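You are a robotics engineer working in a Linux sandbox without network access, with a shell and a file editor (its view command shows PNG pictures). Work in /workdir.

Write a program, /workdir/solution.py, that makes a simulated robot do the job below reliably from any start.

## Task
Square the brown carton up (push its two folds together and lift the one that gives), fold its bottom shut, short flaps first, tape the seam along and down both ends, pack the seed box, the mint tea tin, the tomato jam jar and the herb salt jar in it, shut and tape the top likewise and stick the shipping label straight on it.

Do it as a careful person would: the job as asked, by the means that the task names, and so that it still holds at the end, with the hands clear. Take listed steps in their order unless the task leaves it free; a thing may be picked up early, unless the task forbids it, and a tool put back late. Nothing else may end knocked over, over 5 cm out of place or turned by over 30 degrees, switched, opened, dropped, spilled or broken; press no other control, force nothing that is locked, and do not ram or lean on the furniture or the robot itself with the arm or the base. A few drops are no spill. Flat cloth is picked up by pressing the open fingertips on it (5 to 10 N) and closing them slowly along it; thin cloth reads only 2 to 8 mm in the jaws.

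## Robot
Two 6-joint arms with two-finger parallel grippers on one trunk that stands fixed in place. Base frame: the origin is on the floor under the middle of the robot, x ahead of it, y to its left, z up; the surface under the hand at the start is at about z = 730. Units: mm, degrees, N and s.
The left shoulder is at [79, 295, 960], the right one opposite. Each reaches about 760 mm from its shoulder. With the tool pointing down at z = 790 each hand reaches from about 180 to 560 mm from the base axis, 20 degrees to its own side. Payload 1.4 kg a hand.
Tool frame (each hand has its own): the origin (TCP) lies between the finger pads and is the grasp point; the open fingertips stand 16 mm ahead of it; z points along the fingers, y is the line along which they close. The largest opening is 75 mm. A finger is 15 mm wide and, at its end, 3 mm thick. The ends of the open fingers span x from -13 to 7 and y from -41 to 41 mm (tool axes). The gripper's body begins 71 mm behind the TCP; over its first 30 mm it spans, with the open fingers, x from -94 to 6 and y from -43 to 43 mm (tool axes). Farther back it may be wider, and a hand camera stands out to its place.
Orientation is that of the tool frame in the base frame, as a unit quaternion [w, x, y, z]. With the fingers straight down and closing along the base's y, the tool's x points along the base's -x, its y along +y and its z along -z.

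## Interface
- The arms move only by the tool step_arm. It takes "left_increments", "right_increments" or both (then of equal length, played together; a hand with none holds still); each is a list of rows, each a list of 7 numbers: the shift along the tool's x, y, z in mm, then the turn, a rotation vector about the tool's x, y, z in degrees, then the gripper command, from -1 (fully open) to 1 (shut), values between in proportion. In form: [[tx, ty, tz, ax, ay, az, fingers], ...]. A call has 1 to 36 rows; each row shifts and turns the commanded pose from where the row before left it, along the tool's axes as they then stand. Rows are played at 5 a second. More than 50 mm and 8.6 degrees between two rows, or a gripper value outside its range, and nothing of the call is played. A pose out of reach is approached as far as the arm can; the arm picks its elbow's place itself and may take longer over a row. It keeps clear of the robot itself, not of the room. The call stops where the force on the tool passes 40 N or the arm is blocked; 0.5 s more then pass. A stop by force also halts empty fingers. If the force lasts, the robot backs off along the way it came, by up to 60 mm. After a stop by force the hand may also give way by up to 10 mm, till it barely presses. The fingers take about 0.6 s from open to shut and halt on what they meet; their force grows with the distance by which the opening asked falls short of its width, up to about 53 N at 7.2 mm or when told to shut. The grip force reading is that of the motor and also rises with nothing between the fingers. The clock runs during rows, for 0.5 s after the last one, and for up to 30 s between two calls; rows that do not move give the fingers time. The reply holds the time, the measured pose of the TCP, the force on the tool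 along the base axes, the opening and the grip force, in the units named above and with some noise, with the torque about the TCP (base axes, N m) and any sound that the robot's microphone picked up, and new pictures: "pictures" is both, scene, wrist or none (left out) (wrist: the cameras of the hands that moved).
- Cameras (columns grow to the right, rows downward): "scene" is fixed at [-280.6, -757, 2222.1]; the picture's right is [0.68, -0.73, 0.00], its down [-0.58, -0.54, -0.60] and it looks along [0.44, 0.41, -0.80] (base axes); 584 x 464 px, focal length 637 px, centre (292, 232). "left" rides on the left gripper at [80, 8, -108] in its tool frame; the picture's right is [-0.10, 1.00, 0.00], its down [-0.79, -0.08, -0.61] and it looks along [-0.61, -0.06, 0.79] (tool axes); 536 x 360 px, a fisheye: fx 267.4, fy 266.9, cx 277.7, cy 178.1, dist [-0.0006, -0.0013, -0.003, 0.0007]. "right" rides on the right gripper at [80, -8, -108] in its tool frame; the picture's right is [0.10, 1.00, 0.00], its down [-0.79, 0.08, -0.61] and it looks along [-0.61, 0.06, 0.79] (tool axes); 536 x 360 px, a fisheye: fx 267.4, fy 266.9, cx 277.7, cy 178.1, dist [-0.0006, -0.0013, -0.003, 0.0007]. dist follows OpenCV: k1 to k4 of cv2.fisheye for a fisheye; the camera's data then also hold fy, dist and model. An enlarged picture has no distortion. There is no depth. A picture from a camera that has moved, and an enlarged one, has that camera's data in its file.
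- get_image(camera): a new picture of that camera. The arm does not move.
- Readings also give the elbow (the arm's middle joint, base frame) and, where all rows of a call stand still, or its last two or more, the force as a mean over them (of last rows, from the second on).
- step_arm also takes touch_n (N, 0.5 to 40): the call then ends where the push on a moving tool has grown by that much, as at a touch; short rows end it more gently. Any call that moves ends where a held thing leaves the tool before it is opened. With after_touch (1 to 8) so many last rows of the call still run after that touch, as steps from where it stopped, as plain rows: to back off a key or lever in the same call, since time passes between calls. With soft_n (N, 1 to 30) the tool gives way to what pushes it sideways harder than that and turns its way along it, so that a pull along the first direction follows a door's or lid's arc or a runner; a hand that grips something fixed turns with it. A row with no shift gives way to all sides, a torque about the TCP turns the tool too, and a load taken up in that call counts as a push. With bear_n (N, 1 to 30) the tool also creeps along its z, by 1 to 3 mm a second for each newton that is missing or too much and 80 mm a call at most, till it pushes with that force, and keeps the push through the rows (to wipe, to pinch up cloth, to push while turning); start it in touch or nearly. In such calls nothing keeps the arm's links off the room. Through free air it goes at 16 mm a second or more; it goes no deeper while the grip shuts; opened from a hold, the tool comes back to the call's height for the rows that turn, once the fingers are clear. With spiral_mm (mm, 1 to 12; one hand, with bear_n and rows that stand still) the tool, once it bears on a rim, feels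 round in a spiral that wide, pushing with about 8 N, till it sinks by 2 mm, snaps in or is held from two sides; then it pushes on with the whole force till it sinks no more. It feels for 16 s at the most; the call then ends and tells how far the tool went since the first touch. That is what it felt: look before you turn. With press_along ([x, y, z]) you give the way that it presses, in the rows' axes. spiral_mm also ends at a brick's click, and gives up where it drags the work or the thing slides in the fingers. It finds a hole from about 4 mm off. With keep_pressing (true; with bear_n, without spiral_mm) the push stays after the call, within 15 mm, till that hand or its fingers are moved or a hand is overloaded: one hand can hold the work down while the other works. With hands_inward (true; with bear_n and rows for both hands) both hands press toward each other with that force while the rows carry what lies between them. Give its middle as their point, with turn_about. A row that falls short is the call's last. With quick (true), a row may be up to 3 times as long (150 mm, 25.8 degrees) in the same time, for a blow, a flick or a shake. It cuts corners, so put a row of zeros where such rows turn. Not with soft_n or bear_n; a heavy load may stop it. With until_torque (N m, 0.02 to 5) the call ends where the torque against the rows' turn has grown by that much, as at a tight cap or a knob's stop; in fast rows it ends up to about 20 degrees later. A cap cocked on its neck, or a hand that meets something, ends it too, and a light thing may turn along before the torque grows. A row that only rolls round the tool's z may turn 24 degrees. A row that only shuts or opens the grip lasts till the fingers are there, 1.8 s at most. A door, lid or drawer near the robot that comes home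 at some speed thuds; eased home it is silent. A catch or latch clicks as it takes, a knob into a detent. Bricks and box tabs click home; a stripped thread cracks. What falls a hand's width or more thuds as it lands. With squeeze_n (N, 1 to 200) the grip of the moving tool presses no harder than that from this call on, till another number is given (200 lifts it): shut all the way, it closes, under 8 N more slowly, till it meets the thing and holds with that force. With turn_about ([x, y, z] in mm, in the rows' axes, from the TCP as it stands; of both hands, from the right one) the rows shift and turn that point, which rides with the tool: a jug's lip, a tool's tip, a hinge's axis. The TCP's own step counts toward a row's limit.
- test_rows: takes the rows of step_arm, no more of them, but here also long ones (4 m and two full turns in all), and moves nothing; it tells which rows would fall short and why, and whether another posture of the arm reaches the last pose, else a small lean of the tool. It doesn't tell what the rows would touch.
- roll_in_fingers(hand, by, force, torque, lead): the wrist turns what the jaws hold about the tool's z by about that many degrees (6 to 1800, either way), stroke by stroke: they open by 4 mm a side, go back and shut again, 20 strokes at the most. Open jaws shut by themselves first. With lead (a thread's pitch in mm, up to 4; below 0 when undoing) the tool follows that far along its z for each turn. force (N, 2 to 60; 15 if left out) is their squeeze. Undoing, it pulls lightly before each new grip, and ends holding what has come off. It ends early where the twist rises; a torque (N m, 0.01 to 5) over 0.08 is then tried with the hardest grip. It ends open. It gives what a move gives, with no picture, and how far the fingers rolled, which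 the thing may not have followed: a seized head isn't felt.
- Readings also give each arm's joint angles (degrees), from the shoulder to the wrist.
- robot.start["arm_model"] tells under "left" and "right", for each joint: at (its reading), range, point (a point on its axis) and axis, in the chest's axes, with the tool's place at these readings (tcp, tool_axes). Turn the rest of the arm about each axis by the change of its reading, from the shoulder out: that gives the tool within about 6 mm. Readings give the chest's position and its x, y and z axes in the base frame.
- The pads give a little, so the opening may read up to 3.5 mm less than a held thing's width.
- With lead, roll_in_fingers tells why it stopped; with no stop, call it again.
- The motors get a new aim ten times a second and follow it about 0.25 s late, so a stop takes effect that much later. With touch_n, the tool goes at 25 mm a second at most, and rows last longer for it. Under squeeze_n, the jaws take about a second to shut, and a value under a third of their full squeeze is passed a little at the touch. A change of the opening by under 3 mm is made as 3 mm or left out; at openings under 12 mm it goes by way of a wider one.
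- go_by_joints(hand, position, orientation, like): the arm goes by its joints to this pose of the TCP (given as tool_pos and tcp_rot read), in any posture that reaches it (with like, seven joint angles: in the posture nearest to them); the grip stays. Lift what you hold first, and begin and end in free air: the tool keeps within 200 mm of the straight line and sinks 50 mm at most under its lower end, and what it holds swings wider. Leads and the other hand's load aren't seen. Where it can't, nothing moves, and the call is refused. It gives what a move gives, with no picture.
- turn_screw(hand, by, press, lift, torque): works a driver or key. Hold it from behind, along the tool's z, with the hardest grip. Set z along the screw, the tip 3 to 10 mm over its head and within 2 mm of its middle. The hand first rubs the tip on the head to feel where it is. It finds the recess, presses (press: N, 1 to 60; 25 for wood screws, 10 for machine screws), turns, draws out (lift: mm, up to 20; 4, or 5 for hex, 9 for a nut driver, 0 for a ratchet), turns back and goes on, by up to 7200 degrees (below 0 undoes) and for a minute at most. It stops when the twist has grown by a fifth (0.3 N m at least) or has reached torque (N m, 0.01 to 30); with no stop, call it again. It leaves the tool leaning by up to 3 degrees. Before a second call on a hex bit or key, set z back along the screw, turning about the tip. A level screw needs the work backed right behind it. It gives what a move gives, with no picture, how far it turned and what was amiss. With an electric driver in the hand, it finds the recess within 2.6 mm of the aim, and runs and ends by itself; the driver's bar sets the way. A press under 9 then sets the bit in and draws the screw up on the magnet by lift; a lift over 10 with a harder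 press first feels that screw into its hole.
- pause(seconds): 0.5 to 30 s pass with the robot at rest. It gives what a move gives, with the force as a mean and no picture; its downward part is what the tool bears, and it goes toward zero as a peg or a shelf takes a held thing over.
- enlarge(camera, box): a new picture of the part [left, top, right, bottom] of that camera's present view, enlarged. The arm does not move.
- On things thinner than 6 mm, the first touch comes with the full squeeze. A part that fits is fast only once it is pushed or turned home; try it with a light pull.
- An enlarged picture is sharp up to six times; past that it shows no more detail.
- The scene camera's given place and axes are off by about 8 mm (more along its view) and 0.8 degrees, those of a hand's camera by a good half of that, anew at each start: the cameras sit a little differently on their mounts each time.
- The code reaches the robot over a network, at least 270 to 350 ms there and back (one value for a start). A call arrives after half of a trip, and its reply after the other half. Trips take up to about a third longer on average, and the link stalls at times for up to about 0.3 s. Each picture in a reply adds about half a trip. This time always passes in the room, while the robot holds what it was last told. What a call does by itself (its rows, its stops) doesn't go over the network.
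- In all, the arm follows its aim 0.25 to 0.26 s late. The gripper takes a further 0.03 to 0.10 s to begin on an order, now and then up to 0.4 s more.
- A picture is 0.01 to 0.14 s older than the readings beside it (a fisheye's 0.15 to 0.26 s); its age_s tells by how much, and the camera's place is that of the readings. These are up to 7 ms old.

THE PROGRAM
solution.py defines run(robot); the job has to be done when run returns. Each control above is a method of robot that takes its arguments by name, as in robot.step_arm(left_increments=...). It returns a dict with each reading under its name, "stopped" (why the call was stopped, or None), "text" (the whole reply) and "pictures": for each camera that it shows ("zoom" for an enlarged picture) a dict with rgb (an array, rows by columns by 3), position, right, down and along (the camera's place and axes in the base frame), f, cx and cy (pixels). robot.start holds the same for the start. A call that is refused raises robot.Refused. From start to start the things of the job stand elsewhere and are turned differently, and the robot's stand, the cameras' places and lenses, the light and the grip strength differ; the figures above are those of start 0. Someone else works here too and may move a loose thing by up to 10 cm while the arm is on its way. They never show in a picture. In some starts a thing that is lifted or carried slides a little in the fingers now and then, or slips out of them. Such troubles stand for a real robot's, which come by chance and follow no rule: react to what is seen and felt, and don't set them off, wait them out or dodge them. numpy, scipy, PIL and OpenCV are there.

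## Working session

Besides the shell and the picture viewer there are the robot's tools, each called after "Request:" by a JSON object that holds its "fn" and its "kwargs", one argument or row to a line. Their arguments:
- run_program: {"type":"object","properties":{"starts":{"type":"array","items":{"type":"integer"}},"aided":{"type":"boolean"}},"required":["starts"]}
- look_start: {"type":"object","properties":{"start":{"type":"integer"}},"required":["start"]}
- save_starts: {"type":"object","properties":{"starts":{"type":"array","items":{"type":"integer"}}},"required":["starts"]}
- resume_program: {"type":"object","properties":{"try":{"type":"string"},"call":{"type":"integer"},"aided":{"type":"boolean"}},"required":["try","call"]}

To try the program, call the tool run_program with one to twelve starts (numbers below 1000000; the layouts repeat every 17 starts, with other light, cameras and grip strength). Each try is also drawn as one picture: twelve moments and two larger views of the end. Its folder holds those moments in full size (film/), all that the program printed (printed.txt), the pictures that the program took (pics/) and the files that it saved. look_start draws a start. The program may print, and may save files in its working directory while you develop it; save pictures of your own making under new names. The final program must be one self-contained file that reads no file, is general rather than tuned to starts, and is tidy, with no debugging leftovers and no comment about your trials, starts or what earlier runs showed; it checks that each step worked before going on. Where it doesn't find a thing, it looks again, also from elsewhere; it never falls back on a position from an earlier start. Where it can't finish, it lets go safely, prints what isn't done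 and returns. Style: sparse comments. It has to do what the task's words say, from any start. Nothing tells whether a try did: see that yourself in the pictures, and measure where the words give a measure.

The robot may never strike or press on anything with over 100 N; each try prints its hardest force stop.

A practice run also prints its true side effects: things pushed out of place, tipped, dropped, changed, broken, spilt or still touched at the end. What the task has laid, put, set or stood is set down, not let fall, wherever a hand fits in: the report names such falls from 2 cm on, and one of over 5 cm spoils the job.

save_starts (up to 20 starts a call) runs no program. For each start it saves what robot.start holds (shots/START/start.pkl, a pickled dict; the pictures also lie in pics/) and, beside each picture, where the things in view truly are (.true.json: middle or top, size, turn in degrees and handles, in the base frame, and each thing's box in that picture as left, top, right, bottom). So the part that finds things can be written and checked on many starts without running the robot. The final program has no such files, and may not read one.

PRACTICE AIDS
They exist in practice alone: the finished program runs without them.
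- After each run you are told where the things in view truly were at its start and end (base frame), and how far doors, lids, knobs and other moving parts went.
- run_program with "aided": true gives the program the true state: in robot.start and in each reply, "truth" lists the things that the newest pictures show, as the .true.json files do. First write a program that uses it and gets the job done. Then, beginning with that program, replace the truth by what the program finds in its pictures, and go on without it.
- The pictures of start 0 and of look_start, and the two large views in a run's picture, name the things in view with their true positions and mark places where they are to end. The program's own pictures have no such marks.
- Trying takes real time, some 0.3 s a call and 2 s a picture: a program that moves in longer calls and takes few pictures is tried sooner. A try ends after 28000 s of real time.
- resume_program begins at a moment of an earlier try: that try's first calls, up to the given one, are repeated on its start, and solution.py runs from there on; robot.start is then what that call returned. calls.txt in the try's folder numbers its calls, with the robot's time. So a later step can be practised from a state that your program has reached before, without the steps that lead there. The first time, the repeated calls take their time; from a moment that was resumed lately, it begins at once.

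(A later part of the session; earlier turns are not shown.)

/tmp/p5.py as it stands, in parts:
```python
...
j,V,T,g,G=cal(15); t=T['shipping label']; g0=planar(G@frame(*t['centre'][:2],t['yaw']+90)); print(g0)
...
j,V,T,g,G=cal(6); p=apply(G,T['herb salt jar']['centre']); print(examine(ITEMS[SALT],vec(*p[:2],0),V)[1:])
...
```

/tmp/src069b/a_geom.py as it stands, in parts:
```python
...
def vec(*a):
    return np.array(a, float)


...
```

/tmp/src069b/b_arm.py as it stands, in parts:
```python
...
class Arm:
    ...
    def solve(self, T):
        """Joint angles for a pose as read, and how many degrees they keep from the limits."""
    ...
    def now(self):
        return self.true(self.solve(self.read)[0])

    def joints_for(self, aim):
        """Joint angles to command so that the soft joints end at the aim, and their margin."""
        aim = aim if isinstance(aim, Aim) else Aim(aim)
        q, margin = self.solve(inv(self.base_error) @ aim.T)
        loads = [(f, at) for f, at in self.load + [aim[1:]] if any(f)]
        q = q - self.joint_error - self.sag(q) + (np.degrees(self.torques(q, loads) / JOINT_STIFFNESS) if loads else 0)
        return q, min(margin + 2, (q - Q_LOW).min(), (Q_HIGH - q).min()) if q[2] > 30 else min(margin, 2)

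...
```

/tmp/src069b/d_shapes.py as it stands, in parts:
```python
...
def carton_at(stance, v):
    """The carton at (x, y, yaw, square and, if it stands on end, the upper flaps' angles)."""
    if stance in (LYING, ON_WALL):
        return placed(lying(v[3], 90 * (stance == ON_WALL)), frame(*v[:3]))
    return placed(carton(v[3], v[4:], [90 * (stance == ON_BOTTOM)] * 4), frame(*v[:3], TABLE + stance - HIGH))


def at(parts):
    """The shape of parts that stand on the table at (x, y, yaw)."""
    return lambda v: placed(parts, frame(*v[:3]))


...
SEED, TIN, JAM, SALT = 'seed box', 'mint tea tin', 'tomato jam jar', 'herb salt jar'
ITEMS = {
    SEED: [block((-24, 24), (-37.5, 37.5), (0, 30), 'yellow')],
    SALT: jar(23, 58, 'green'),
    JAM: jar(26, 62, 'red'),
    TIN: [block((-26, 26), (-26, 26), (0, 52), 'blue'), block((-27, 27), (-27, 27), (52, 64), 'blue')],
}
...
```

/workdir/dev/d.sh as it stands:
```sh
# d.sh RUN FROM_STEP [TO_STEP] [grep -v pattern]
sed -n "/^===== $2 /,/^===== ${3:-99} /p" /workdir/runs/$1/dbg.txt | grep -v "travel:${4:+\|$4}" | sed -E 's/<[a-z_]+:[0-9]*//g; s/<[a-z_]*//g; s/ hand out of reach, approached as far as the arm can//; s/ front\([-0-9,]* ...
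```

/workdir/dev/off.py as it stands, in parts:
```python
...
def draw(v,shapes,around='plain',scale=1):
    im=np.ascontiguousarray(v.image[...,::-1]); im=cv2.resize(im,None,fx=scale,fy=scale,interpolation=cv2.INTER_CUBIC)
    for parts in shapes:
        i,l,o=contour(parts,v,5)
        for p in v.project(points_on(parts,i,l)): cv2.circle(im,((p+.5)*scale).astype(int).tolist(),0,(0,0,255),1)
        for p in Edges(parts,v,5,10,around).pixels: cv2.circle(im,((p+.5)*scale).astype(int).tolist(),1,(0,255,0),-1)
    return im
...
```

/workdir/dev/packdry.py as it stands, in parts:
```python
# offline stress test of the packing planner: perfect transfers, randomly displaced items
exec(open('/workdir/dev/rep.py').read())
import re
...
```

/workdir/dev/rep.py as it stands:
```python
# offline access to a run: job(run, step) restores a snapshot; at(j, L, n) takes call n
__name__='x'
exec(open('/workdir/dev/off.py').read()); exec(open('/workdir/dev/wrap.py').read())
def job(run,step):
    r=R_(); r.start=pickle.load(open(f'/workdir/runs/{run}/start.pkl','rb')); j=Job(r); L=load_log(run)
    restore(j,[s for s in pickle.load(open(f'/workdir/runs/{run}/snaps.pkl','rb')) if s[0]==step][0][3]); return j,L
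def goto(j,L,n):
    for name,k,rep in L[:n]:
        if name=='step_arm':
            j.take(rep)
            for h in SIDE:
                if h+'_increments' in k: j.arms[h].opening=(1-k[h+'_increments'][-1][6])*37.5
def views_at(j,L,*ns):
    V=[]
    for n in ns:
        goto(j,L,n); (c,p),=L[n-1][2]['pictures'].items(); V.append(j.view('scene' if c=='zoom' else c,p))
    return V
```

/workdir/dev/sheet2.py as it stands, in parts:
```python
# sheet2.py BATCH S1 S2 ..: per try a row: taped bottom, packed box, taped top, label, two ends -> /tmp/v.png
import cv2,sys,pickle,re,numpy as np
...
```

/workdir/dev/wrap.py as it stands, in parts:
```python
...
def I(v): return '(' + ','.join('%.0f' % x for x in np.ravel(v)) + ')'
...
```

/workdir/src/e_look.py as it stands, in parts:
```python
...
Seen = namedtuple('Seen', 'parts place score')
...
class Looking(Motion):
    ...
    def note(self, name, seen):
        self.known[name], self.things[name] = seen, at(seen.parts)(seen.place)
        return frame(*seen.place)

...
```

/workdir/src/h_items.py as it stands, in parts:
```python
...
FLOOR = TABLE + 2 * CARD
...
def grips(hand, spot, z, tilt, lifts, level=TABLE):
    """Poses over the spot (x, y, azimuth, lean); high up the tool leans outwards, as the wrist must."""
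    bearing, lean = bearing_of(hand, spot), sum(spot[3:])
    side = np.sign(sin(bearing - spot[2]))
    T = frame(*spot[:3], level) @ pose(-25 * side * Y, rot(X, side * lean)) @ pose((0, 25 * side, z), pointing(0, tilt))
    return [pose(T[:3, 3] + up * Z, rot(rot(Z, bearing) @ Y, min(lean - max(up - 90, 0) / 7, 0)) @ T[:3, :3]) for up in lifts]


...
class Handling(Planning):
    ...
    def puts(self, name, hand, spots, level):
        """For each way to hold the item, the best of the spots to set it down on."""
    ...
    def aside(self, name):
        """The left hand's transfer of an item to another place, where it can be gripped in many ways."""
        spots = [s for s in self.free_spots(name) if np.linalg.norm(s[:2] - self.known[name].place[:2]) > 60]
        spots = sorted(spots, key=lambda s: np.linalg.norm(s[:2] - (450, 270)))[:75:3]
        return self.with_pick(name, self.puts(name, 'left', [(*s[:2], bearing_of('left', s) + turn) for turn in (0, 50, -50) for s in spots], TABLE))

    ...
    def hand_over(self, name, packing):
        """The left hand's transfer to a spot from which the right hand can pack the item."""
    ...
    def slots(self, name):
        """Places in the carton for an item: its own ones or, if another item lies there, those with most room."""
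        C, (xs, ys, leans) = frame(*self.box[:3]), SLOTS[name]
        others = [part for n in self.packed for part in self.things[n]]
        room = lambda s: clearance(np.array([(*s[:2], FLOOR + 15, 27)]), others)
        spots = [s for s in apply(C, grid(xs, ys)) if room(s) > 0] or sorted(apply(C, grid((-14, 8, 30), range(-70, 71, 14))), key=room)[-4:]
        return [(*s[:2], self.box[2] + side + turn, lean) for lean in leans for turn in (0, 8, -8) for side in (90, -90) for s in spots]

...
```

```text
truly, at the end (base frame, mm): brown carton middle [577.0, -63.0, 782.0], turned -47.0 degrees; shipping label middle [492.0, -149.0, 835.0], turned -139.0 degrees; brown carton back top flap middle [487.0, -147.0, 833.0], turned to 90.0 degrees (shut 90.0, open 0.0); brown carton back wall middle [457.0, -175.0, 782.0], turned to 90.2 degrees (shut 90.0, open 0.0); brown carton right top flap middle [569.0, -175.0, 829.0], turned to 89.8 degrees (shut 90.0, open 0.0); brown carton left top flap middle [465.0, -63.0, 829.0], turned to 89.8 degrees (shut 90.0, open 0.0); red tape gun middle [537.0, -501.0, 759.0], turned 4.0 degrees; brown carton back bottom flap middle [487.0, -147.0, 732.0], turned to 90.0 degrees (shut 90.0, open 0.0); brown carton front top flap middle [547.0, -91.0, 833.0], turned to 90.1 degrees (shut 90.0, open 0.0); brown carton right wall middle [596.0, -205.0, 782.0], turned to 89.8 degrees (shut 90.0, open 0.0); brown carton left wall middle [437.0, -34.0, 782.0], turned to 89.8 degrees (shut 90.0, open 0.0)
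truly, parts that move: brown carton left bottom flap turns from 90 (shut) to 0 (open) degrees: 0 at the start, 0 to 109.4 on the way, 89.7 at the end; brown carton front bottom flap turns from 90 (shut) to 0 (open) degrees: 0 at the start, 0 to 90.3 on the way, 90 at the end; brown carton back bottom flap turns from 90 (shut) to 0 (open) degrees: 0 at the start, -17.5 to 90.3 on the way, 90 at the end; brown carton left wall turns from 90 (shut) to 0 (open) degrees: 2 at the start, 2 to 135 on the way, 89.8 at the end; brown carton right bottom flap turns from 90 (shut) to 0 (open) degrees: -0 at the start, -0 to 109.2 on the way, 89.7 at the end; brown carton back wall turns from 90 (shut) to 0 (open) degrees: 178 at the start, 45 to 178 on the way, 90.2 at the end; brown carton right wall turns from 90 (shut) to 0 (open) degrees: 2 at the start, 2 to 135 on the way, 89.8 at the end; brown carton left top flap turns from 90 (shut) to 0 (open) degrees: 0 at the start, 0 to 97.9 on the way, 89.8 at the end
inject None [3] 0:0 1:134 2:217 3:272 4:395 5:587 6:669 7:1083 8:1231 9:1400 10:1423 END
t1533 real 3336 cpu 148

start 64: the program ran to its end; ended at 1697 s after 536 calls; force stops 0; side effects: none; picture: runs/071_start64/film.png
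truly, at the start (base frame, mm): brown carton middle [255.0, -105.0, 732.0], turned -61.0 degrees; seed box middle [259.0, 257.0, 745.0], turned -159.0 degrees; brown carton inside top [216.0, -127.0, 813.0], turned -61.0 degrees; mint tea tin middle [321.0, 99.0, 762.0], turned -31.0 degrees; tomato jam jar middle [213.0, 96.0, 761.0], turned -127.0 degrees; herb salt jar middle [389.0, 279.0, 759.0], turned 81.0 degrees; shipping label middle [452.0, 114.0, 805.0], turned -80.0 degrees; brown carton left wall middle [238.0, -74.0, 738.0], turned to 2.0 degrees (shut 90.0, open 0.0); brown carton front top flap middle [335.0, -61.0, 732.0], turned to 0.0 degrees (shut 90.0, open 0.0); brown carton left top flap middle [315.0, -32.0, 738.0], turned to 0.0 degrees (shut 90.0, open 0.0); brown carton back wall middle [333.0, -245.0, 741.0], turned to 178.0 degrees (shut 90.0, open 0.0); label feeder middle [478.0, 118.0, 767.0], turned -80.0 degrees; brown carton back top flap middle [413.0, -201.0, 741.0], turned to 0.0 degrees (shut 90.0, open 0.0); brown carton front bottom flap middle [175.0, -149.0, 732.0], turned to 0.0 degrees (shut 90.0, open 0.0); brown carton left bottom flap middle [162.0, -117.0, 738.0], turned to 0.0 degrees (shut 90.0, open 0.0); brown carton back bottom flap middle [253.0, -289.0, 741.0], turned to 0.0 degrees (shut 90.0, open 0.0)
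truly, at the end (base frame, mm): brown carton middle [486.0, -129.0, 782.0], turned -60.0 degrees; shipping label middle [384.0, -193.0, 835.0], turned -150.0 degrees; brown carton back top flap middle [380.0, -191.0, 833.0], turned to 90.1 degrees (shut 90.0, open 0.0); brown carton right top flap middle [454.0, -236.0, 829.0], turned to 89.8 degrees (shut 90.0, open 0.0); brown carton back wall middle [345.0, -212.0, 782.0], turned to 90.2 degrees (shut 90.0, open 0.0); brown carton right wall middle [474.0, -271.0, 782.0], turned to 89.8 degrees (shut 90.0, open 0.0); brown carton front top flap middle [451.0, -150.0, 833.0], turned to 90.1 degrees (shut 90.0, open 0.0); brown carton left top flap middle [377.0, -105.0, 829.0], turned to 89.8 degrees (shut 90.0, open 0.0); red tape gun middle [346.0, -529.0, 759.0], turned 24.0 degrees; brown carton back bottom flap middle [380.0, -191.0, 732.0], turned to 90.0 degrees (shut 90.0, open 0.0); wooden tray middle [330.0, 546.0, 747.0], turned -90.0 degrees; brown carton left wall middle [356.0, -69.0, 782.0], turned to 89.8 degrees (shut 90.0, open 0.0); label feeder middle [478.0, 118.0, 767.0], turned -80.0 degrees
truly, parts that move: brown carton left wall turns from 90 (shut) to 0 (open) degrees: 2 at the start, 2 to 135 on the way, 89.8 at the end; brown carton front top flap turns from 90 (shut) to 0 (open) degrees: 0 at the start, -10.3 to 90.3 on the way, 90.1 at the end; brown carton left top flap turns from 90 (shut) to 0 (open) degrees: 0 at the start, 0 to 98.3 on the way, 89.8 at the end; brown carton back wall turns from 90 (shut) to 0 (open) degrees: 178 at the start, 45 to 178 on the way, 90.2 at the end; brown carton back top flap turns from 90 (shut) to 0 (open) degrees: 0 at the start, -9.3 to 90.3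 on the way, 90.1 at the end; brown carton front bottom flap turns from 90 (shut) to 0 (open) degrees: 0 at the start, -1.2 to 90.3 on the way, 90 at the end; brown carton left bottom flap turns from 90 (shut) to 0 (open) degrees: 0 at the start, 0 to 110.6 on the way, 89.7 at the end; brown carton back bottom flap turns from 90 (shut) to 0 (open) degrees: 0 at the start, -17.1 to 90.3 on the way, 90 at the end
inject item [1] 0:0 1:172 2:298 3:350 4:527 5:692 6:773 mint tea tin: test drop
tomato jam jar: the jaws read 0.0 mm
7:1259 8:1429 9:1594 10:1594 END
t1696 real 3525 cpu 188

start 65: the program ran to its end; ended at 1715 s after 566 calls; force stops 0; side effects: none; picture: runs/071_start65/film.png
truly, at the start (base frame, mm): brown carton middle [336.0, -209.0, 732.0], turned -87.0 degrees; seed box middle [361.0, -15.0, 745.0], turned 95.0 degrees; brown carton inside top [291.0, -211.0, 813.0], turned -87.0 degrees; mint tea tin middle [433.0, 245.0, 762.0], turned 111.0 degrees; tomato jam jar middle [306.0, 180.0, 761.0], turned -75.0 degrees; herb salt jar middle [379.0, 111.0, 759.0], turned -87.0 degrees; shipping label middle [526.0, 102.0, 805.0], turned -70.0 degrees; brown carton left wall middle [334.0, -174.0, 738.0], turned to 2.0 degrees (shut 90.0, open 0.0); brown carton left top flap middle [421.0, -168.0, 738.0], turned to 0.0 degrees (shut 90.0, open 0.0); brown carton front top flap middle [427.0, -203.0, 732.0], turned to 0.0 degrees (shut 90.0, open 0.0); brown carton back wall middle [345.0, -368.0, 741.0], turned to 178.0 degrees (shut 90.0, open 0.0); brown carton left bottom flap middle [246.0, -179.0, 738.0], turned to 0.0 degrees (shut 90.0, open 0.0); brown carton front bottom flap middle [245.0, -214.0, 732.0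], turned to 0.0 degrees (shut 90.0, open 0.0); brown carton back top flap middle [436.0, -363.0, 741.0], turned to 0.0 degrees (shut 90.0, open 0.0); brown carton back bottom flap middle [254.0, -374.0, 741.0], turned to 0.0 degrees (shut 90.0, open 0.0); brown carton right wall middle [347.0, -403.0, 735.0], turned to 2.0 degrees (shut 90.0, open 0.0)
truly, at the end (base frame, mm): brown carton middle [512.0, -157.0, 782.0], turned -71.0 degrees; shipping label middle [401.0, -196.0, 835.0], turned -162.0 degrees; brown carton back top flap middle [396.0, -196.0, 833.0], turned to 90.0 degrees (shut 90.0, open 0.0); brown carton right top flap middle [460.0, -255.0, 829.0], turned to 89.8 degrees (shut 90.0, open 0.0); brown carton back wall middle [357.0, -209.0, 782.0], turned to 89.8 degrees (shut 90.0, open 0.0); brown carton right wall middle [472.0, -294.0, 782.0], turned to 90.2 degrees (shut 90.0, open 0.0); brown carton front top flap middle [474.0, -170.0, 833.0], turned to 90.1 degrees (shut 90.0, open 0.0); brown carton left top flap middle [410.0, -111.0, 829.0], turned to 89.8 degrees (shut 90.0, open 0.0); brown carton back bottom flap middle [396.0, -196.0, 732.0], turned to 90.0 degrees (shut 90.0, open 0.0); wooden tray middle [429.0, 497.0, 747.0], turned -90.0 degrees; brown carton right bottom flap middle [460.0, -255.0, 735.0], turned to 89.7 degrees (shut 90.0, open 0.0); brown carton left wall middle [397.0, -73.0, 782.0], turned to 90.2 degrees (shut 90.0, open 0.0); red tape gun middle [463.0, -616.0, 759.0], turned -5.0 degrees; label feeder middle [551.0, 111.0, 767.0], turned -70.0 degrees
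truly, parts that move: brown carton left wall turns from 90 (shut) to 0 (open) degrees: 2 at the start, 2 to 135 on the way, 90.2 at the end; brown carton left top flap turns from 90 (shut) to 0 (open) degrees: 0 at the start, 0 to 104.7 on the way, 89.8 at the end; brown carton front top flap turns from 90 (shut) to 0 (open) degrees: 0 at the start, -11.3 to 90.3 on the way, 90.1 at the end; brown carton back wall turns from 90 (shut) to 0 (open) degrees: 178 at the start, 45 to 178 on the way, 89.8 at the end; brown carton left bottom flap turns from 90 (shut) to 0 (open) degrees: 0 at the start, 0 to 116 on the way, 89.7 at the end; brown carton front bottom flap turns from 90 (shut) to 0 (open) degrees: 0 at the start, -14.1 to 90.3 on the way, 90 at the end; brown carton back top flap turns from 90 (shut) to 0 (open) degrees: 0 at the start, -10.2 to 90.3 on the way, 90 at the end; brown carton back bottom flap turns from 90 (shut) to 0 (open) degrees: 0 at the start, -18.8 to 90.3 on the way, 90 at the end
inject gun [1] 0:0 1:154 2:267 3:320 4:442 Mishap: test drop
5:858 6:914 7:1237 8:1397 9:1554 10:1578 END
t1715 real 3816 cpu 176

start 67: the program ran to its end; ended at 1856 s after 608 calls; force stops 10, the hardest at 48 N; side effects: none; picture: runs/071_start67/film.png
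truly, at the start (base frame, mm): brown carton middle [335.0, -155.0, 732.0], turned -100.0 degrees; seed box middle [397.0, 40.0, 745.0], turned -79.0 degrees; brown carton inside top [291.0, -147.0, 813.0], turned -100.0 degrees; mint tea tin middle [289.0, 199.0, 762.0], turned -176.0 degrees; tomato jam jar middle [238.0, 22.0, 761.0], turned -75.0 degrees; herb salt jar middle [362.0, 141.0, 759.0], turned 8.0 degrees; shipping label middle [506.0, 190.0, 805.0], turned -104.0 degrees; brown carton left wall middle [341.0, -120.0, 738.0], turned to 2.0 degrees (shut 90.0, open 0.0); brown carton left bottom flap middle [255.0, -105.0, 738.0], turned to 0.0 degrees (shut 90.0, open 0.0); brown carton front bottom flap middle [245.0, -139.0, 732.0], turned to 0.0 degrees (shut 90.0, open 0.0); brown carton left top flap middle [427.0, -136.0, 738.0], turned to 0.0 degrees (shut 90.0, open 0.0); brown carton front top flap middle [425.0, -171.0, 732.0], turned to 0.0 degrees (shut 90.0, open 0.0); brown carton back wall middle [306.0, -312.0, 741.0], turned to 178.0 degrees (shut 90.0, open 0.0); brown carton back bottom flap middle [216.0, -296.0, 741.0], turned to 0.0 degrees (shut 90.0, open 0.0); brown carton back top flap middle [396.0, -329.0, 741.0], turned to 0.0 degrees (shut 90.0, open 0.0); brown carton right wall middle [300.0, -347.0, 735.0], turned to 2.0 degrees (shut 90.0, open 0.0)
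truly, at the end (base frame, mm): brown carton middle [595.0, -162.0, 783.0], turned -89.0 degrees; seed box middle [564.0, -158.0, 751.0], turned -92.0 degrees; brown carton inside top [513.0, -164.0, 738.0], turned -89.0 degrees; mint tea tin middle [513.0, -117.0, 763.0], turned 177.0 degrees; tomato jam jar middle [513.0, -251.0, 768.0], turned -6.0 degrees; herb salt jar middle [471.0, -182.0, 758.0], turned -19.0 degrees; shipping label middle [506.0, 190.0, 805.0], turned -104.0 degrees; brown carton back top flap middle [430.0, -161.0, 874.0], turned to -1.1 degrees (shut 90.0, open 0.0); brown carton right top flap middle [514.0, -278.0, 870.0], turned to 1.5 degrees (shut 90.0, open 0.0); brown carton back wall middle [431.0, -161.0, 782.0], turned to 88.7 degrees (shut 90.0, open 0.0); brown carton right wall middle [514.0, -279.0, 783.0], turned to 91.3 degrees (shut 90.0, open 0.0); red tape gun middle [420.0, -531.0, 759.0], turned 21.0 degrees; wooden tray middle [380.0, 546.0, 747.0], turned -90.0 degrees; brown carton front top flap middle [572.0, -163.0, 867.0], turned to 33.5 degrees (shut 90.0, open 0.0); brown carton right bottom flap middle [515.0, -238.0, 736.0], turned to 89.7 degrees (shut 90.0, open 0.0); label feeder middle [531.0, 183.0, 767.0], turned -104.0 degrees
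truly, parts that move: brown carton left wall turns from 90 (shut) to 0 (open) degrees: 2 at the start, 2 to 135 on the way, 91.3 at the end; brown carton left bottom flap turns from 90 (shut) to 0 (open) degrees: 0 at the start, 0 to 113.5 on the way, 89.7 at the end; brown carton front bottom flap turns from 90 (shut) to 0 (open) degrees: 0 at the start, -15 to 90.3 on the way, 89.8 at the end; brown carton left top flap turns from 90 (shut) to 0 (open) degrees: 0 at the start, 0 to 170.2 on the way, 96.1 at the end; brown carton front top flap turns from 90 (shut) to 0 (open) degrees: 0 at the start, -11.1 to 77 on the way, 33.5 at the end; brown carton back wall turns from 90 (shut) to 0 (open) degrees: 178 at the start, 45 to 178 on the way, 88.7 at the end; brown carton back bottom flap turns from 90 (shut) to 0 (open) degrees: 0 at the start, -17.3 to 90.3 on the way, 89.8 at the end; brown carton back top flap turns from 90 (shut) to 0 (open) degrees: 0 at the start, -10.5 to 3.3 on the way, -1.1 at the end
inject gun [2] 0:0 1:141 2:259 3:313 4:491 Mishap: stopped in row 8 (left hand): the held thing left the tool; the commanded pose is now the measured one
Mishap: test drop
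The tape may have a gap.
5:948 6:1038 seed box: stopped in row 35 (right hand): the force on the tool passed its limit at 43 N (the readings are from after the stop); the commanded pose is now the measured one
7:1382 Mishap: stopped in row 8 (right hand): the force on the tool passed its limit at 42 N (the readings are from after the stop); the commanded pose is now the measured one
Mishap: stopped in row 12 (right hand): the force on the tool passed its limit at 48 N (the readings are from after the stop); the commanded pose is now the measured one
Mishap: stopped in row 13 (right hand): the force on the tool passed its limit at 46 N (the readings are from after the stop); the commanded pose is now the measured one
Mishap: stopped in row 13 (right hand): the force on the tool passed its limit at 46 N (the readings are from after the stop); the commanded pose is now the measured one
Mishap: stopped in row 13 (right hand): the force on the tool passed its limit at 48 N (the readings are from after the stop); the commanded pose is now the measured one
Mishap: stopped in row 13 (right hand): the force on the tool passed its limit at 46 N (the readings are from after the stop); the commanded pose is now the measured one
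Mishap: stopped in row 13 (right hand): the force on the tool passed its limit at 45 N (the readings are from after the stop); the commanded pose is now the measured one
Mishap: stopped in row 13 (right hand): the force on the tool passed its limit at 47 N (the readings are from after the stop); the commanded pose is now the measured one
Mishap: stopped in row 13 (right hand): the force on the tool passed its limit at 46 N (the readings are from after the stop); the commanded pose is now the measured one
Traceback (most recent call last):
  File "solution.py", line 2361, in develop
    step()
    ~~~~^^
  File "solution.py", line 1832, in fold_shut
    raise Trouble('the flaps do not stay folded')
<run_path>.Trouble: the flaps do not stay folded

t1856 real 4022 cpu 167
```

```bash
cd /workdir
W=150 sh dev/d.sh 071_start53 6 7 'look:\|park\|hold_sides\|option\|fit\|ANCHOR\|spread\|carry\|let_loose' | head -70
```

```text
===== 6 pack the items call 247
place_for (493,-127,19)
BOX (493,-128,17,90,0,2,-1,2) true (493,-140,782) yaw15 sq90 (90,-1,90,-2,90,0,90,0)
place_for (470,-165,8)
BOX (468,-162,9,90,0,2,-1,1) true (468,-174,782) yaw7 sq90 (90,-1,90,-2,90,0,90,0)
place_for (468,-162,9)
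  271 t813 dropping:2391 L(737,29,750) f(-3,2,3) w0 
  272 t819 dropping:2391 L(665,60,808) f(2,-1,-2) w0 
NOTE seed box (637,39,190) 0.80 (0,0,10) true (672,13,745) 197
  273 t820 dropping:2391 L(663,61,808) f(2,-1,-2) w75 
NOTE seed box (664,28,19) 0.64 (0,0,10) true (672,13,745) 197
  281 t851 dropping:2391 L(701,11,752) f(-3,2,5) w0 
  282 t857 dropping:2391 L(630,44,810) f(-0,0,-2) w0 
NOTE seed box (591,60,19) 0.64 (0,0,10) true (662,18,745) 197
  283 t858 dropping:2391 L(630,44,811) f(-1,0,-2) w75 
NOTE seed box (654,34,18) 0.75 (0,0,10) true (662,18,745) 197
  291 t891 dropping:2391 L(690,19,751) f(-3,2,5) w0 
  292 t896 dropping:2391 L(621,49,811) f(0,-1,-2) w0 
NOTE seed box (581,67,18) 0.75 (0,0,10) true (651,24,745) 198
  293 t898 dropping:2391 L(620,49,810) f(1,-0,-2) w75 
NOTE seed box (643,40,20) 0.68 (0,0,10) true (651,24,745) 198
  301 t929 dropping:2391 L(679,24,752) f(-5,3,5) w0 
  302 t935 dropping:2391 L(610,52,812) f(-0,0,-2) w0 
NOTE seed box (570,72,20) 0.68 (0,0,10) true (629,35,745) 199
  303 t936 dropping:2391 L(610,52,811) f(1,-0,-1) w75 
NOTE seed box (622,49,21) 0.78 (0,0,10) true (629,35,745) 199
NOTE seed box (622,60,20) 0.43 (0,0,10) true (629,35,745) 199
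  312 t965 dropping:2391 L(629,42,760) f(-9,2,13) w68 
  313 t969 dropping:2391 L(632,41,755) f(-2,0,6) w0 
NOTE seed box (621,46,20) 0.82 (0,0,10) true (628,34,745) 199
NOTE seed box (621,57,18) 0.58 (0,0,10) true (628,34,745) 199
  322 t994 dropping:2391 L(629,41,759) f(-5,1,14) w68 
  323 t998 dropping:2391 L(632,40,755) f(-1,0,6) w0 
NOTE seed box (619,49,20) 0.78 (0,0,10) true (627,34,745) 199
NOTE seed box (620,58,20) 0.58 (0,0,10) true (627,34,745) 199
  332 t1024 dropping:2391 L(628,41,758) f(-7,1,15) w68 
  333 t1028 dropping:2391 L(633,39,755) f(-1,0,7) w0 
NOTE seed box (616,49,19) 0.72 (0,0,10) true (627,34,745) 199
NOTE seed box (617,60,16) 0.68 (0,0,10) true (627,34,745) 199
  342 t1058 dropping:2391 L(622,44,759) f(-4,1,12) w68 
  343 t1062 dropping:2391 L(624,40,755) f(-1,-0,6) w0 
NOTE seed box (633,53,164) 0.62 (0,0,10) true (652,40,745) 198
BOX (468,-162,9,90,0,2,-1,-0) true (468,-174,782) yaw7 sq90 (90,-1,90,-2,90,0,90,0)
  355 t1097 dropping:2391 L(662,42,752) f(-0,-0,4) w0 
  356 t1103 dropping:2391 L(593,71,813) f(0,0,-3) w0 
NOTE seed box (560,85,164) 0.62 (0,0,10) true (617,57,745) 198
  357 t1104 dropping:2391 L(592,71,812) f(1,-0,-2) w75 
NOTE seed box (610,71,19) 0.77 (0,0,10) true (617,57,745) 198
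  365 t1136 dropping:2391 L(647,57,751) f(-2,2,4) w0 
  366 t1142 dropping:2391 L(576,84,813) f(1,-1,-2) w0 
NOTE seed box (537,102,19) 0.77 (0,0,10) true (545,90,745) 198
  367 t1143 dropping:2391 L(576,84,813) f(1,-0,-2) w75 
NOTE seed box (537,104,20) 0.61 (0,0,10) true (545,90,745) 198
Traceback (most recent call last):
  File "solution.py", line 2361, in develop
    step()
    ~~~~^^
  File "solution.py", line 1901, in fill
    self.pack()
    ~~~~~~~~~^^
  File "solution.py", line 1628, in pack
    self.bring(name, choose)
    ~~~~~~~~~~^^^^^^^^^^^^^^
  File "solution.py", line 1542, in bring
    raise Trouble(f'the {name} could not be moved')
>.Trouble: the seed box could not be moved
```

```bash
cd /workdir; cat > /tmp/b1.py <<'E'
exec(open('/workdir/dev/rep.py').read())
j,L=job('071_start53',6)
for i in range(305,314): 
    n,k,r=L[i]; print(i+1,n,r.get('stopped'),I(r.get('left_joint angles',[])),[l for l in r['text'].splitlines() if 'reach' in l or 'short' in l][:1])
j.box=vec(468,-162,9,90,0,2,-1,1); j.things['carton']=carton_at(j.top,j.box); j.packed=set()
j.note(SEED,Seen(ITEMS[SEED],vec(622,49,21),1))
plans=j.puts(SEED,'right',j.slots(SEED),FLOOR); p=j.hand_over(SEED,plans[0]); print(p); print(j.aside(SEED))
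V=views_at(j,L,311); goto(j,L,312); T=j.left.now(); print(I(T[:3,3]),T[:3,:3].round(2), I(j.left.solve(j.left.read)[0]))
p=j.aside(SEED) if p.ease<-1 else p
G=grips('left',(622,60,p.pick[2]),p.z,p.tilt,[0])[0]; print(I(G[:3,3]),G[:3,:3].round(2),j.left.joints_for(G))
im=draw(V[0],[at(ITEMS[SEED])(vec(622,60,20))],scale=2)
cv2.imwrite('/tmp/v.png',im)
E
python3 /tmp/b1.py
```

```text
306 step_arm None (18,21,0,103,26,78,-34) []
307 get_image None () []
308 step_arm None (30,40,0,51,82,95,104) []
309 get_image None () []
310 step_arm None (19,67,0,38,38,57,-43) []
311 get_image None () []
312 step_arm None (18,72,0,45,27,55,-46) []
313 step_arm None (18,72,0,46,25,54,-46) []
314 step_arm None (18,72,0,46,26,54,-46) []
Transfer(ease=np.float64(0.7130984944409136), hand='left', tilt=45, z=np.float64(27.0), pick=(np.float64(622.0), np.float64(49.0), np.float64(291.0)), put=(np.float64(413.0), np.float64(44.0), np.float64(-35.95009030330902)), level=730.0)
Transfer(ease=np.float64(0.7130984944409136), hand='left', tilt=45, z=np.float64(27.0), pick=(np.float64(622.0), np.float64(49.0), np.float64(291.0)), put=(np.float64(509.0), np.float64(316.0), np.float64(2.0408568699332594)), level=730.0)
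(625,53,771) [[-0.2  0.9  0.2]
 [ 0.7  0.3 -0.7]
 [-0.7  0.  -0.7]] (18,72,45,27,55,-46)
(622,60,757) [[-0.2  0.9  0.2]
 [ 0.7  0.4 -0.7]
 [-0.7  0.  -0.7]] (array([ 18. ,  72.4,  45.7,  27.1,  56. , -45.2]), np.float64(12.048662519665896))
```

View /tmp/v.png

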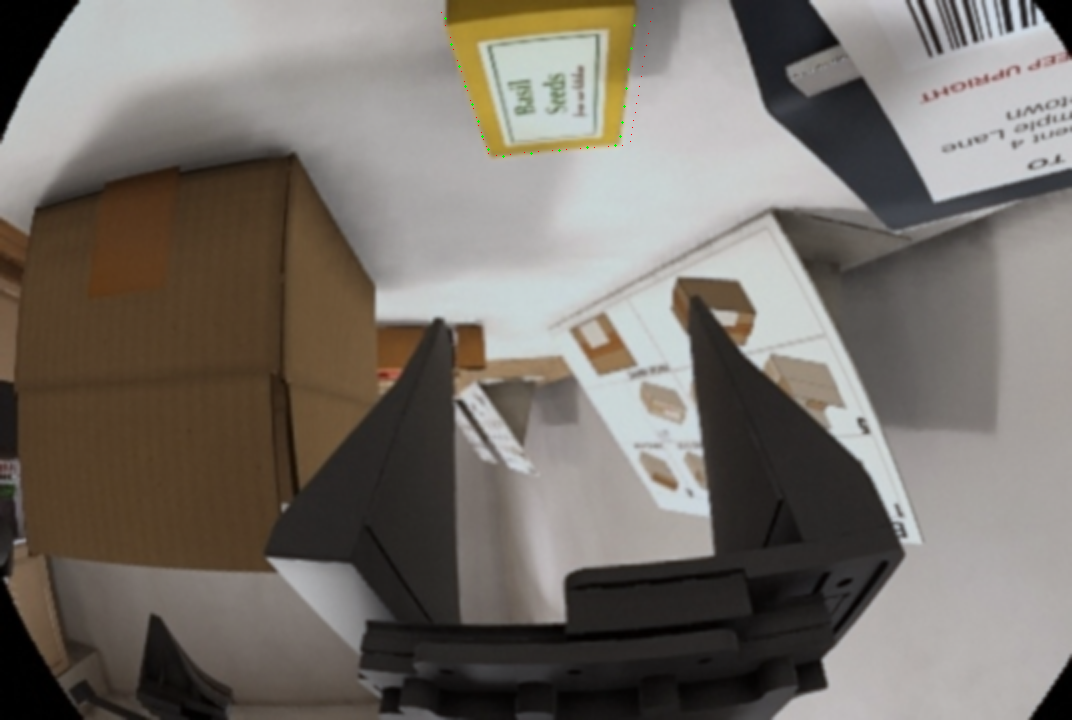

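```bash
cd /workdir; W=165 sh dev/d.sh 071_start59 8 9 'look:\|park\|option\|roller' | head -80
```

```text
===== 8 tape the top call 472
place_for (425,-150,31)
  476 t1447 dropping:2391 L(479,-46,796) f(-3,2,0) w0 R(424,-291,801) f(4,-1,-1) w0 
  477 t1449 dropping:2391 L(475,-57,802) f(-2,7,0) w0 R(424,-284,804) f(1,-7,-3) w0 
  478 t1453 dropping:2391 L(377,-44,802) f(-1,3,-2) w0 R(493,-248,804) f(1,-7,3) w0 
  479 t1455 dropping:2391 L(357,-8,800) f(1,-2,-1) w0 R(511,-280,808) f(-4,1,1) w0 
    fit (434,-147,29,90,40,87,55,88) q0.92 n227 [0.7 1.1 0.4 0.9 1.3 2.8 0.9 2.8] 2
    fit (437,-155,28,84,40,89,65,88) q0.79 n201 [0.7 1.2 0.4 0.9 1.5 2.7 2.5 2.2] 2
    fit (444,-165,2,86,39,87,60,87) q0.09 n21 [2.2 2.3 1.6 2.1 5.  2.8 3.4 2.6] 2
BOX (434,-147,29,90,40,87,55,88) true (440,-152,782) yaw28 sq91 (90,38,90,51,90,88,90,88)
place_for (425,-150,31)
  486 t1476 dropping:2391 L(390,-31,796) f(-2,2,1) w0 R(496,-251,801) f(3,-1,-1) w0 
  487 t1478 dropping:2391 L(391,-37,800) f(-8,12,4) w0 R(495,-247,801) f(6,-9,-0) w0 
  488 t1480 dropping:2391 L(381,-41,801) f(-1,5,-0) w0 R(494,-246,802) f(1,-6,1) w0 
  489 t1483 dropping:2391 L(358,-8,799) f(-0,-2,-1) w0 R(512,-281,808) f(-4,2,2) w0 
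    fit (429,-148,31,90,39,87,55,89) q0.91 n226 [0.7 1.  0.4 0.9 1.3 2.8 0.9 2.8] 2
    fit (429,-148,31,90,39,87,55,89) q0.91 n225 [0.7 1.  0.4 0.9 1.3 2.8 0.9 2.8] 2
    fit (429,-148,31,90,39,87,55,89) q0.91 n225 [0.7 1.  0.4 0.9 1.3 2.8 0.9 2.8] 2
BOX (429,-148,31,90,39,87,55,89) true (434,-154,782) yaw31 sq91 (90,37,90,51,90,88,90,88)
place_for (429,-148,31)
NOTE gun (487,-535,31) 0.59 (0,0,10) true (489,-541,759) 121
  497 t1504 dropping:2391 R(455,-576,741) f(-0,0,1) w60 
  498 t1506 dropping:2391 R(454,-576,740) f(0,-0,3) w22 
TAKE True (180,-0,-0) (0, array([[   0.8,   -0.5,    0. ,  488.5],
       [   0.5,    0.8,    0. , -535.2],
       [   0. ,    0. ,    1. ,  730. ],
       [   0. ,    0. ,    0. ,    1. ]]))
ANCHOR right True
!! stopped in row 6 (right hand): the held thing left the tool; the commanded pose is now the measured one
  500 t1510 dropping:2391 R(462,-573,796) f(4,-2,-2) w0 
  501 t1511 dropping:2391 R(462,-573,796) f(-0,0,-1) w22 
  502 t1514 dropping:2391 R(460,-573,890) f(0,-0,-2) w22 
  503 t1516 dropping:2391 R(459,-572,891) f(3,-3,-0) w60 
  504 t1516 dropping:2391 R(460,-573,910) f(-1,0,-1) w60 
NOTE gun (485,-540,31) 0.53 (0,0,10) true (487,-547,759) 121
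NOTE gun (486,-541,32) 0.56 (0,0,10) true (487,-547,759) 121
  516 t1551 dropping:2391 R(452,-582,741) f(-1,0,1) w60 
  517 t1555 dropping:2391 R(452,-583,738) f(-2,2,0) w22 
TAKE True (180,-0,-0) (0, array([[   0.9,   -0.5,    0. ,  485.4],
       [   0.5,    0.9,    0. , -539.6],
       [   0. ,    0. ,    1. ,  730. ],
       [   0. ,    0. ,    0. ,    1. ]]))
  518 t1556 dropping:2391 R(450,-585,786) f(0,0,-6) w22 
  522 t1575 dropping:2391 L(408,-84,858) f(1,1,5) w74 
  523 t1578 dropping:2391 L(413,-73,832) f(-7,4,27) w43 
  524 t1580 dropping:2391 R(583,-372,926) f(1,-0,-3) w22 
  525 t1583 dropping:2391 R(573,-353,928) f(4,-6,-5) w22 heard: rip
  526 t1586 dropping:2391 R(565,-340,989) f(6,-7,-6) w22 
  527 t1588 dropping:2391 R(558,-330,1004) f(6,-7,-7) w22 
  528 t1589 dropping:2391 R(560,-330,1006) f(2,-5,-7) w22 
  529 t1591 dropping:2391 R(559,-326,1013) f(3,-5,-4) w22 
  530 t1592 dropping:2391 R(559,-327,1013) f(3,-4,-6) w22 
  531 t1593 dropping:2391 R(557,-326,1013) f(1,-4,-5) w22 
  532 t1596 dropping:2391 R(544,-312,1013) f(0,-0,0) w22 
  533 t1602 dropping:2391 R(480,-213,1035) f(10,-8,-4) w22 
  534 t1604 dropping:2391 L(408,-88,880) f(0,1,-2) w40 
  535 t1608 dropping:2391 L(452,-46,874) f(-1,0,2) w0 
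  536 t1610 dropping:2391 L(449,-46,836) f(0,0,3) w0 
  537 t1612 dropping:2391 L(453,-44,827) f(-1,4,15) w0 
  538 t1619 dropping:2391 R(339,28,983) f(-1,-6,1) w22 
  539 t1622 dropping:2391 R(319,67,977) f(2,-6,1) w22 
  540 t1623 dropping:2391 R(316,72,977) f(1,-5,1) w22 
  541 t1625 dropping:2391 R(313,77,977) f(1,-6,2) w22 
  542 t1627 dropping:2391 R(309,83,978) f(1,-5,-0) w22 
  543 t1628 dropping:2391 R(306,89,978) f(1,-5,0) w22 
  544 t1630 dropping:2391 R(304,93,978) f(1,-5,1) w22 
  545 t1632 dropping:2391 R(301,98,978) f(2,-6,1) w22 
  546 t1633 dropping:2391 R(297,104,978) f(2,-5,1) w22 
  547 t1635 dropping:2391 R(294,109,979) f(1,-5,0) w22 
  548 t1638 dropping:2391 R(321,63,966) f(1,2,-6) w22 heard: snap
  549 t1642 dropping:2391 R(323,54,930) f(-3,-3,5) w22 
  550 t1647 dropping:2391 R(325,46,921) f(2,-3,0) w22 
  551 t1650 dropping:2391 R(340,26,943) f(0,2,-6) w22 
  552 t1652 dropping:2391 R(350,9,950) f(1,2,-6) w22 
  553 t1655 dropping:2391 R(361,-7,957) f(1,2,-6) w22 
  554 t1658 dropping:2391 R(351,15,1070) f(-1,1,-6) w22 
  555 t1663 dropping:2391 R(588,-385,1049) f(-4,2,-5) w22 L(453,-46,901) f(0,1,-2) w0 
TAPE (False, False, False)
ANCHOR right True
!! stopped in row 19 (right hand): the held thing left the tool; the commanded pose is now the measured one
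```

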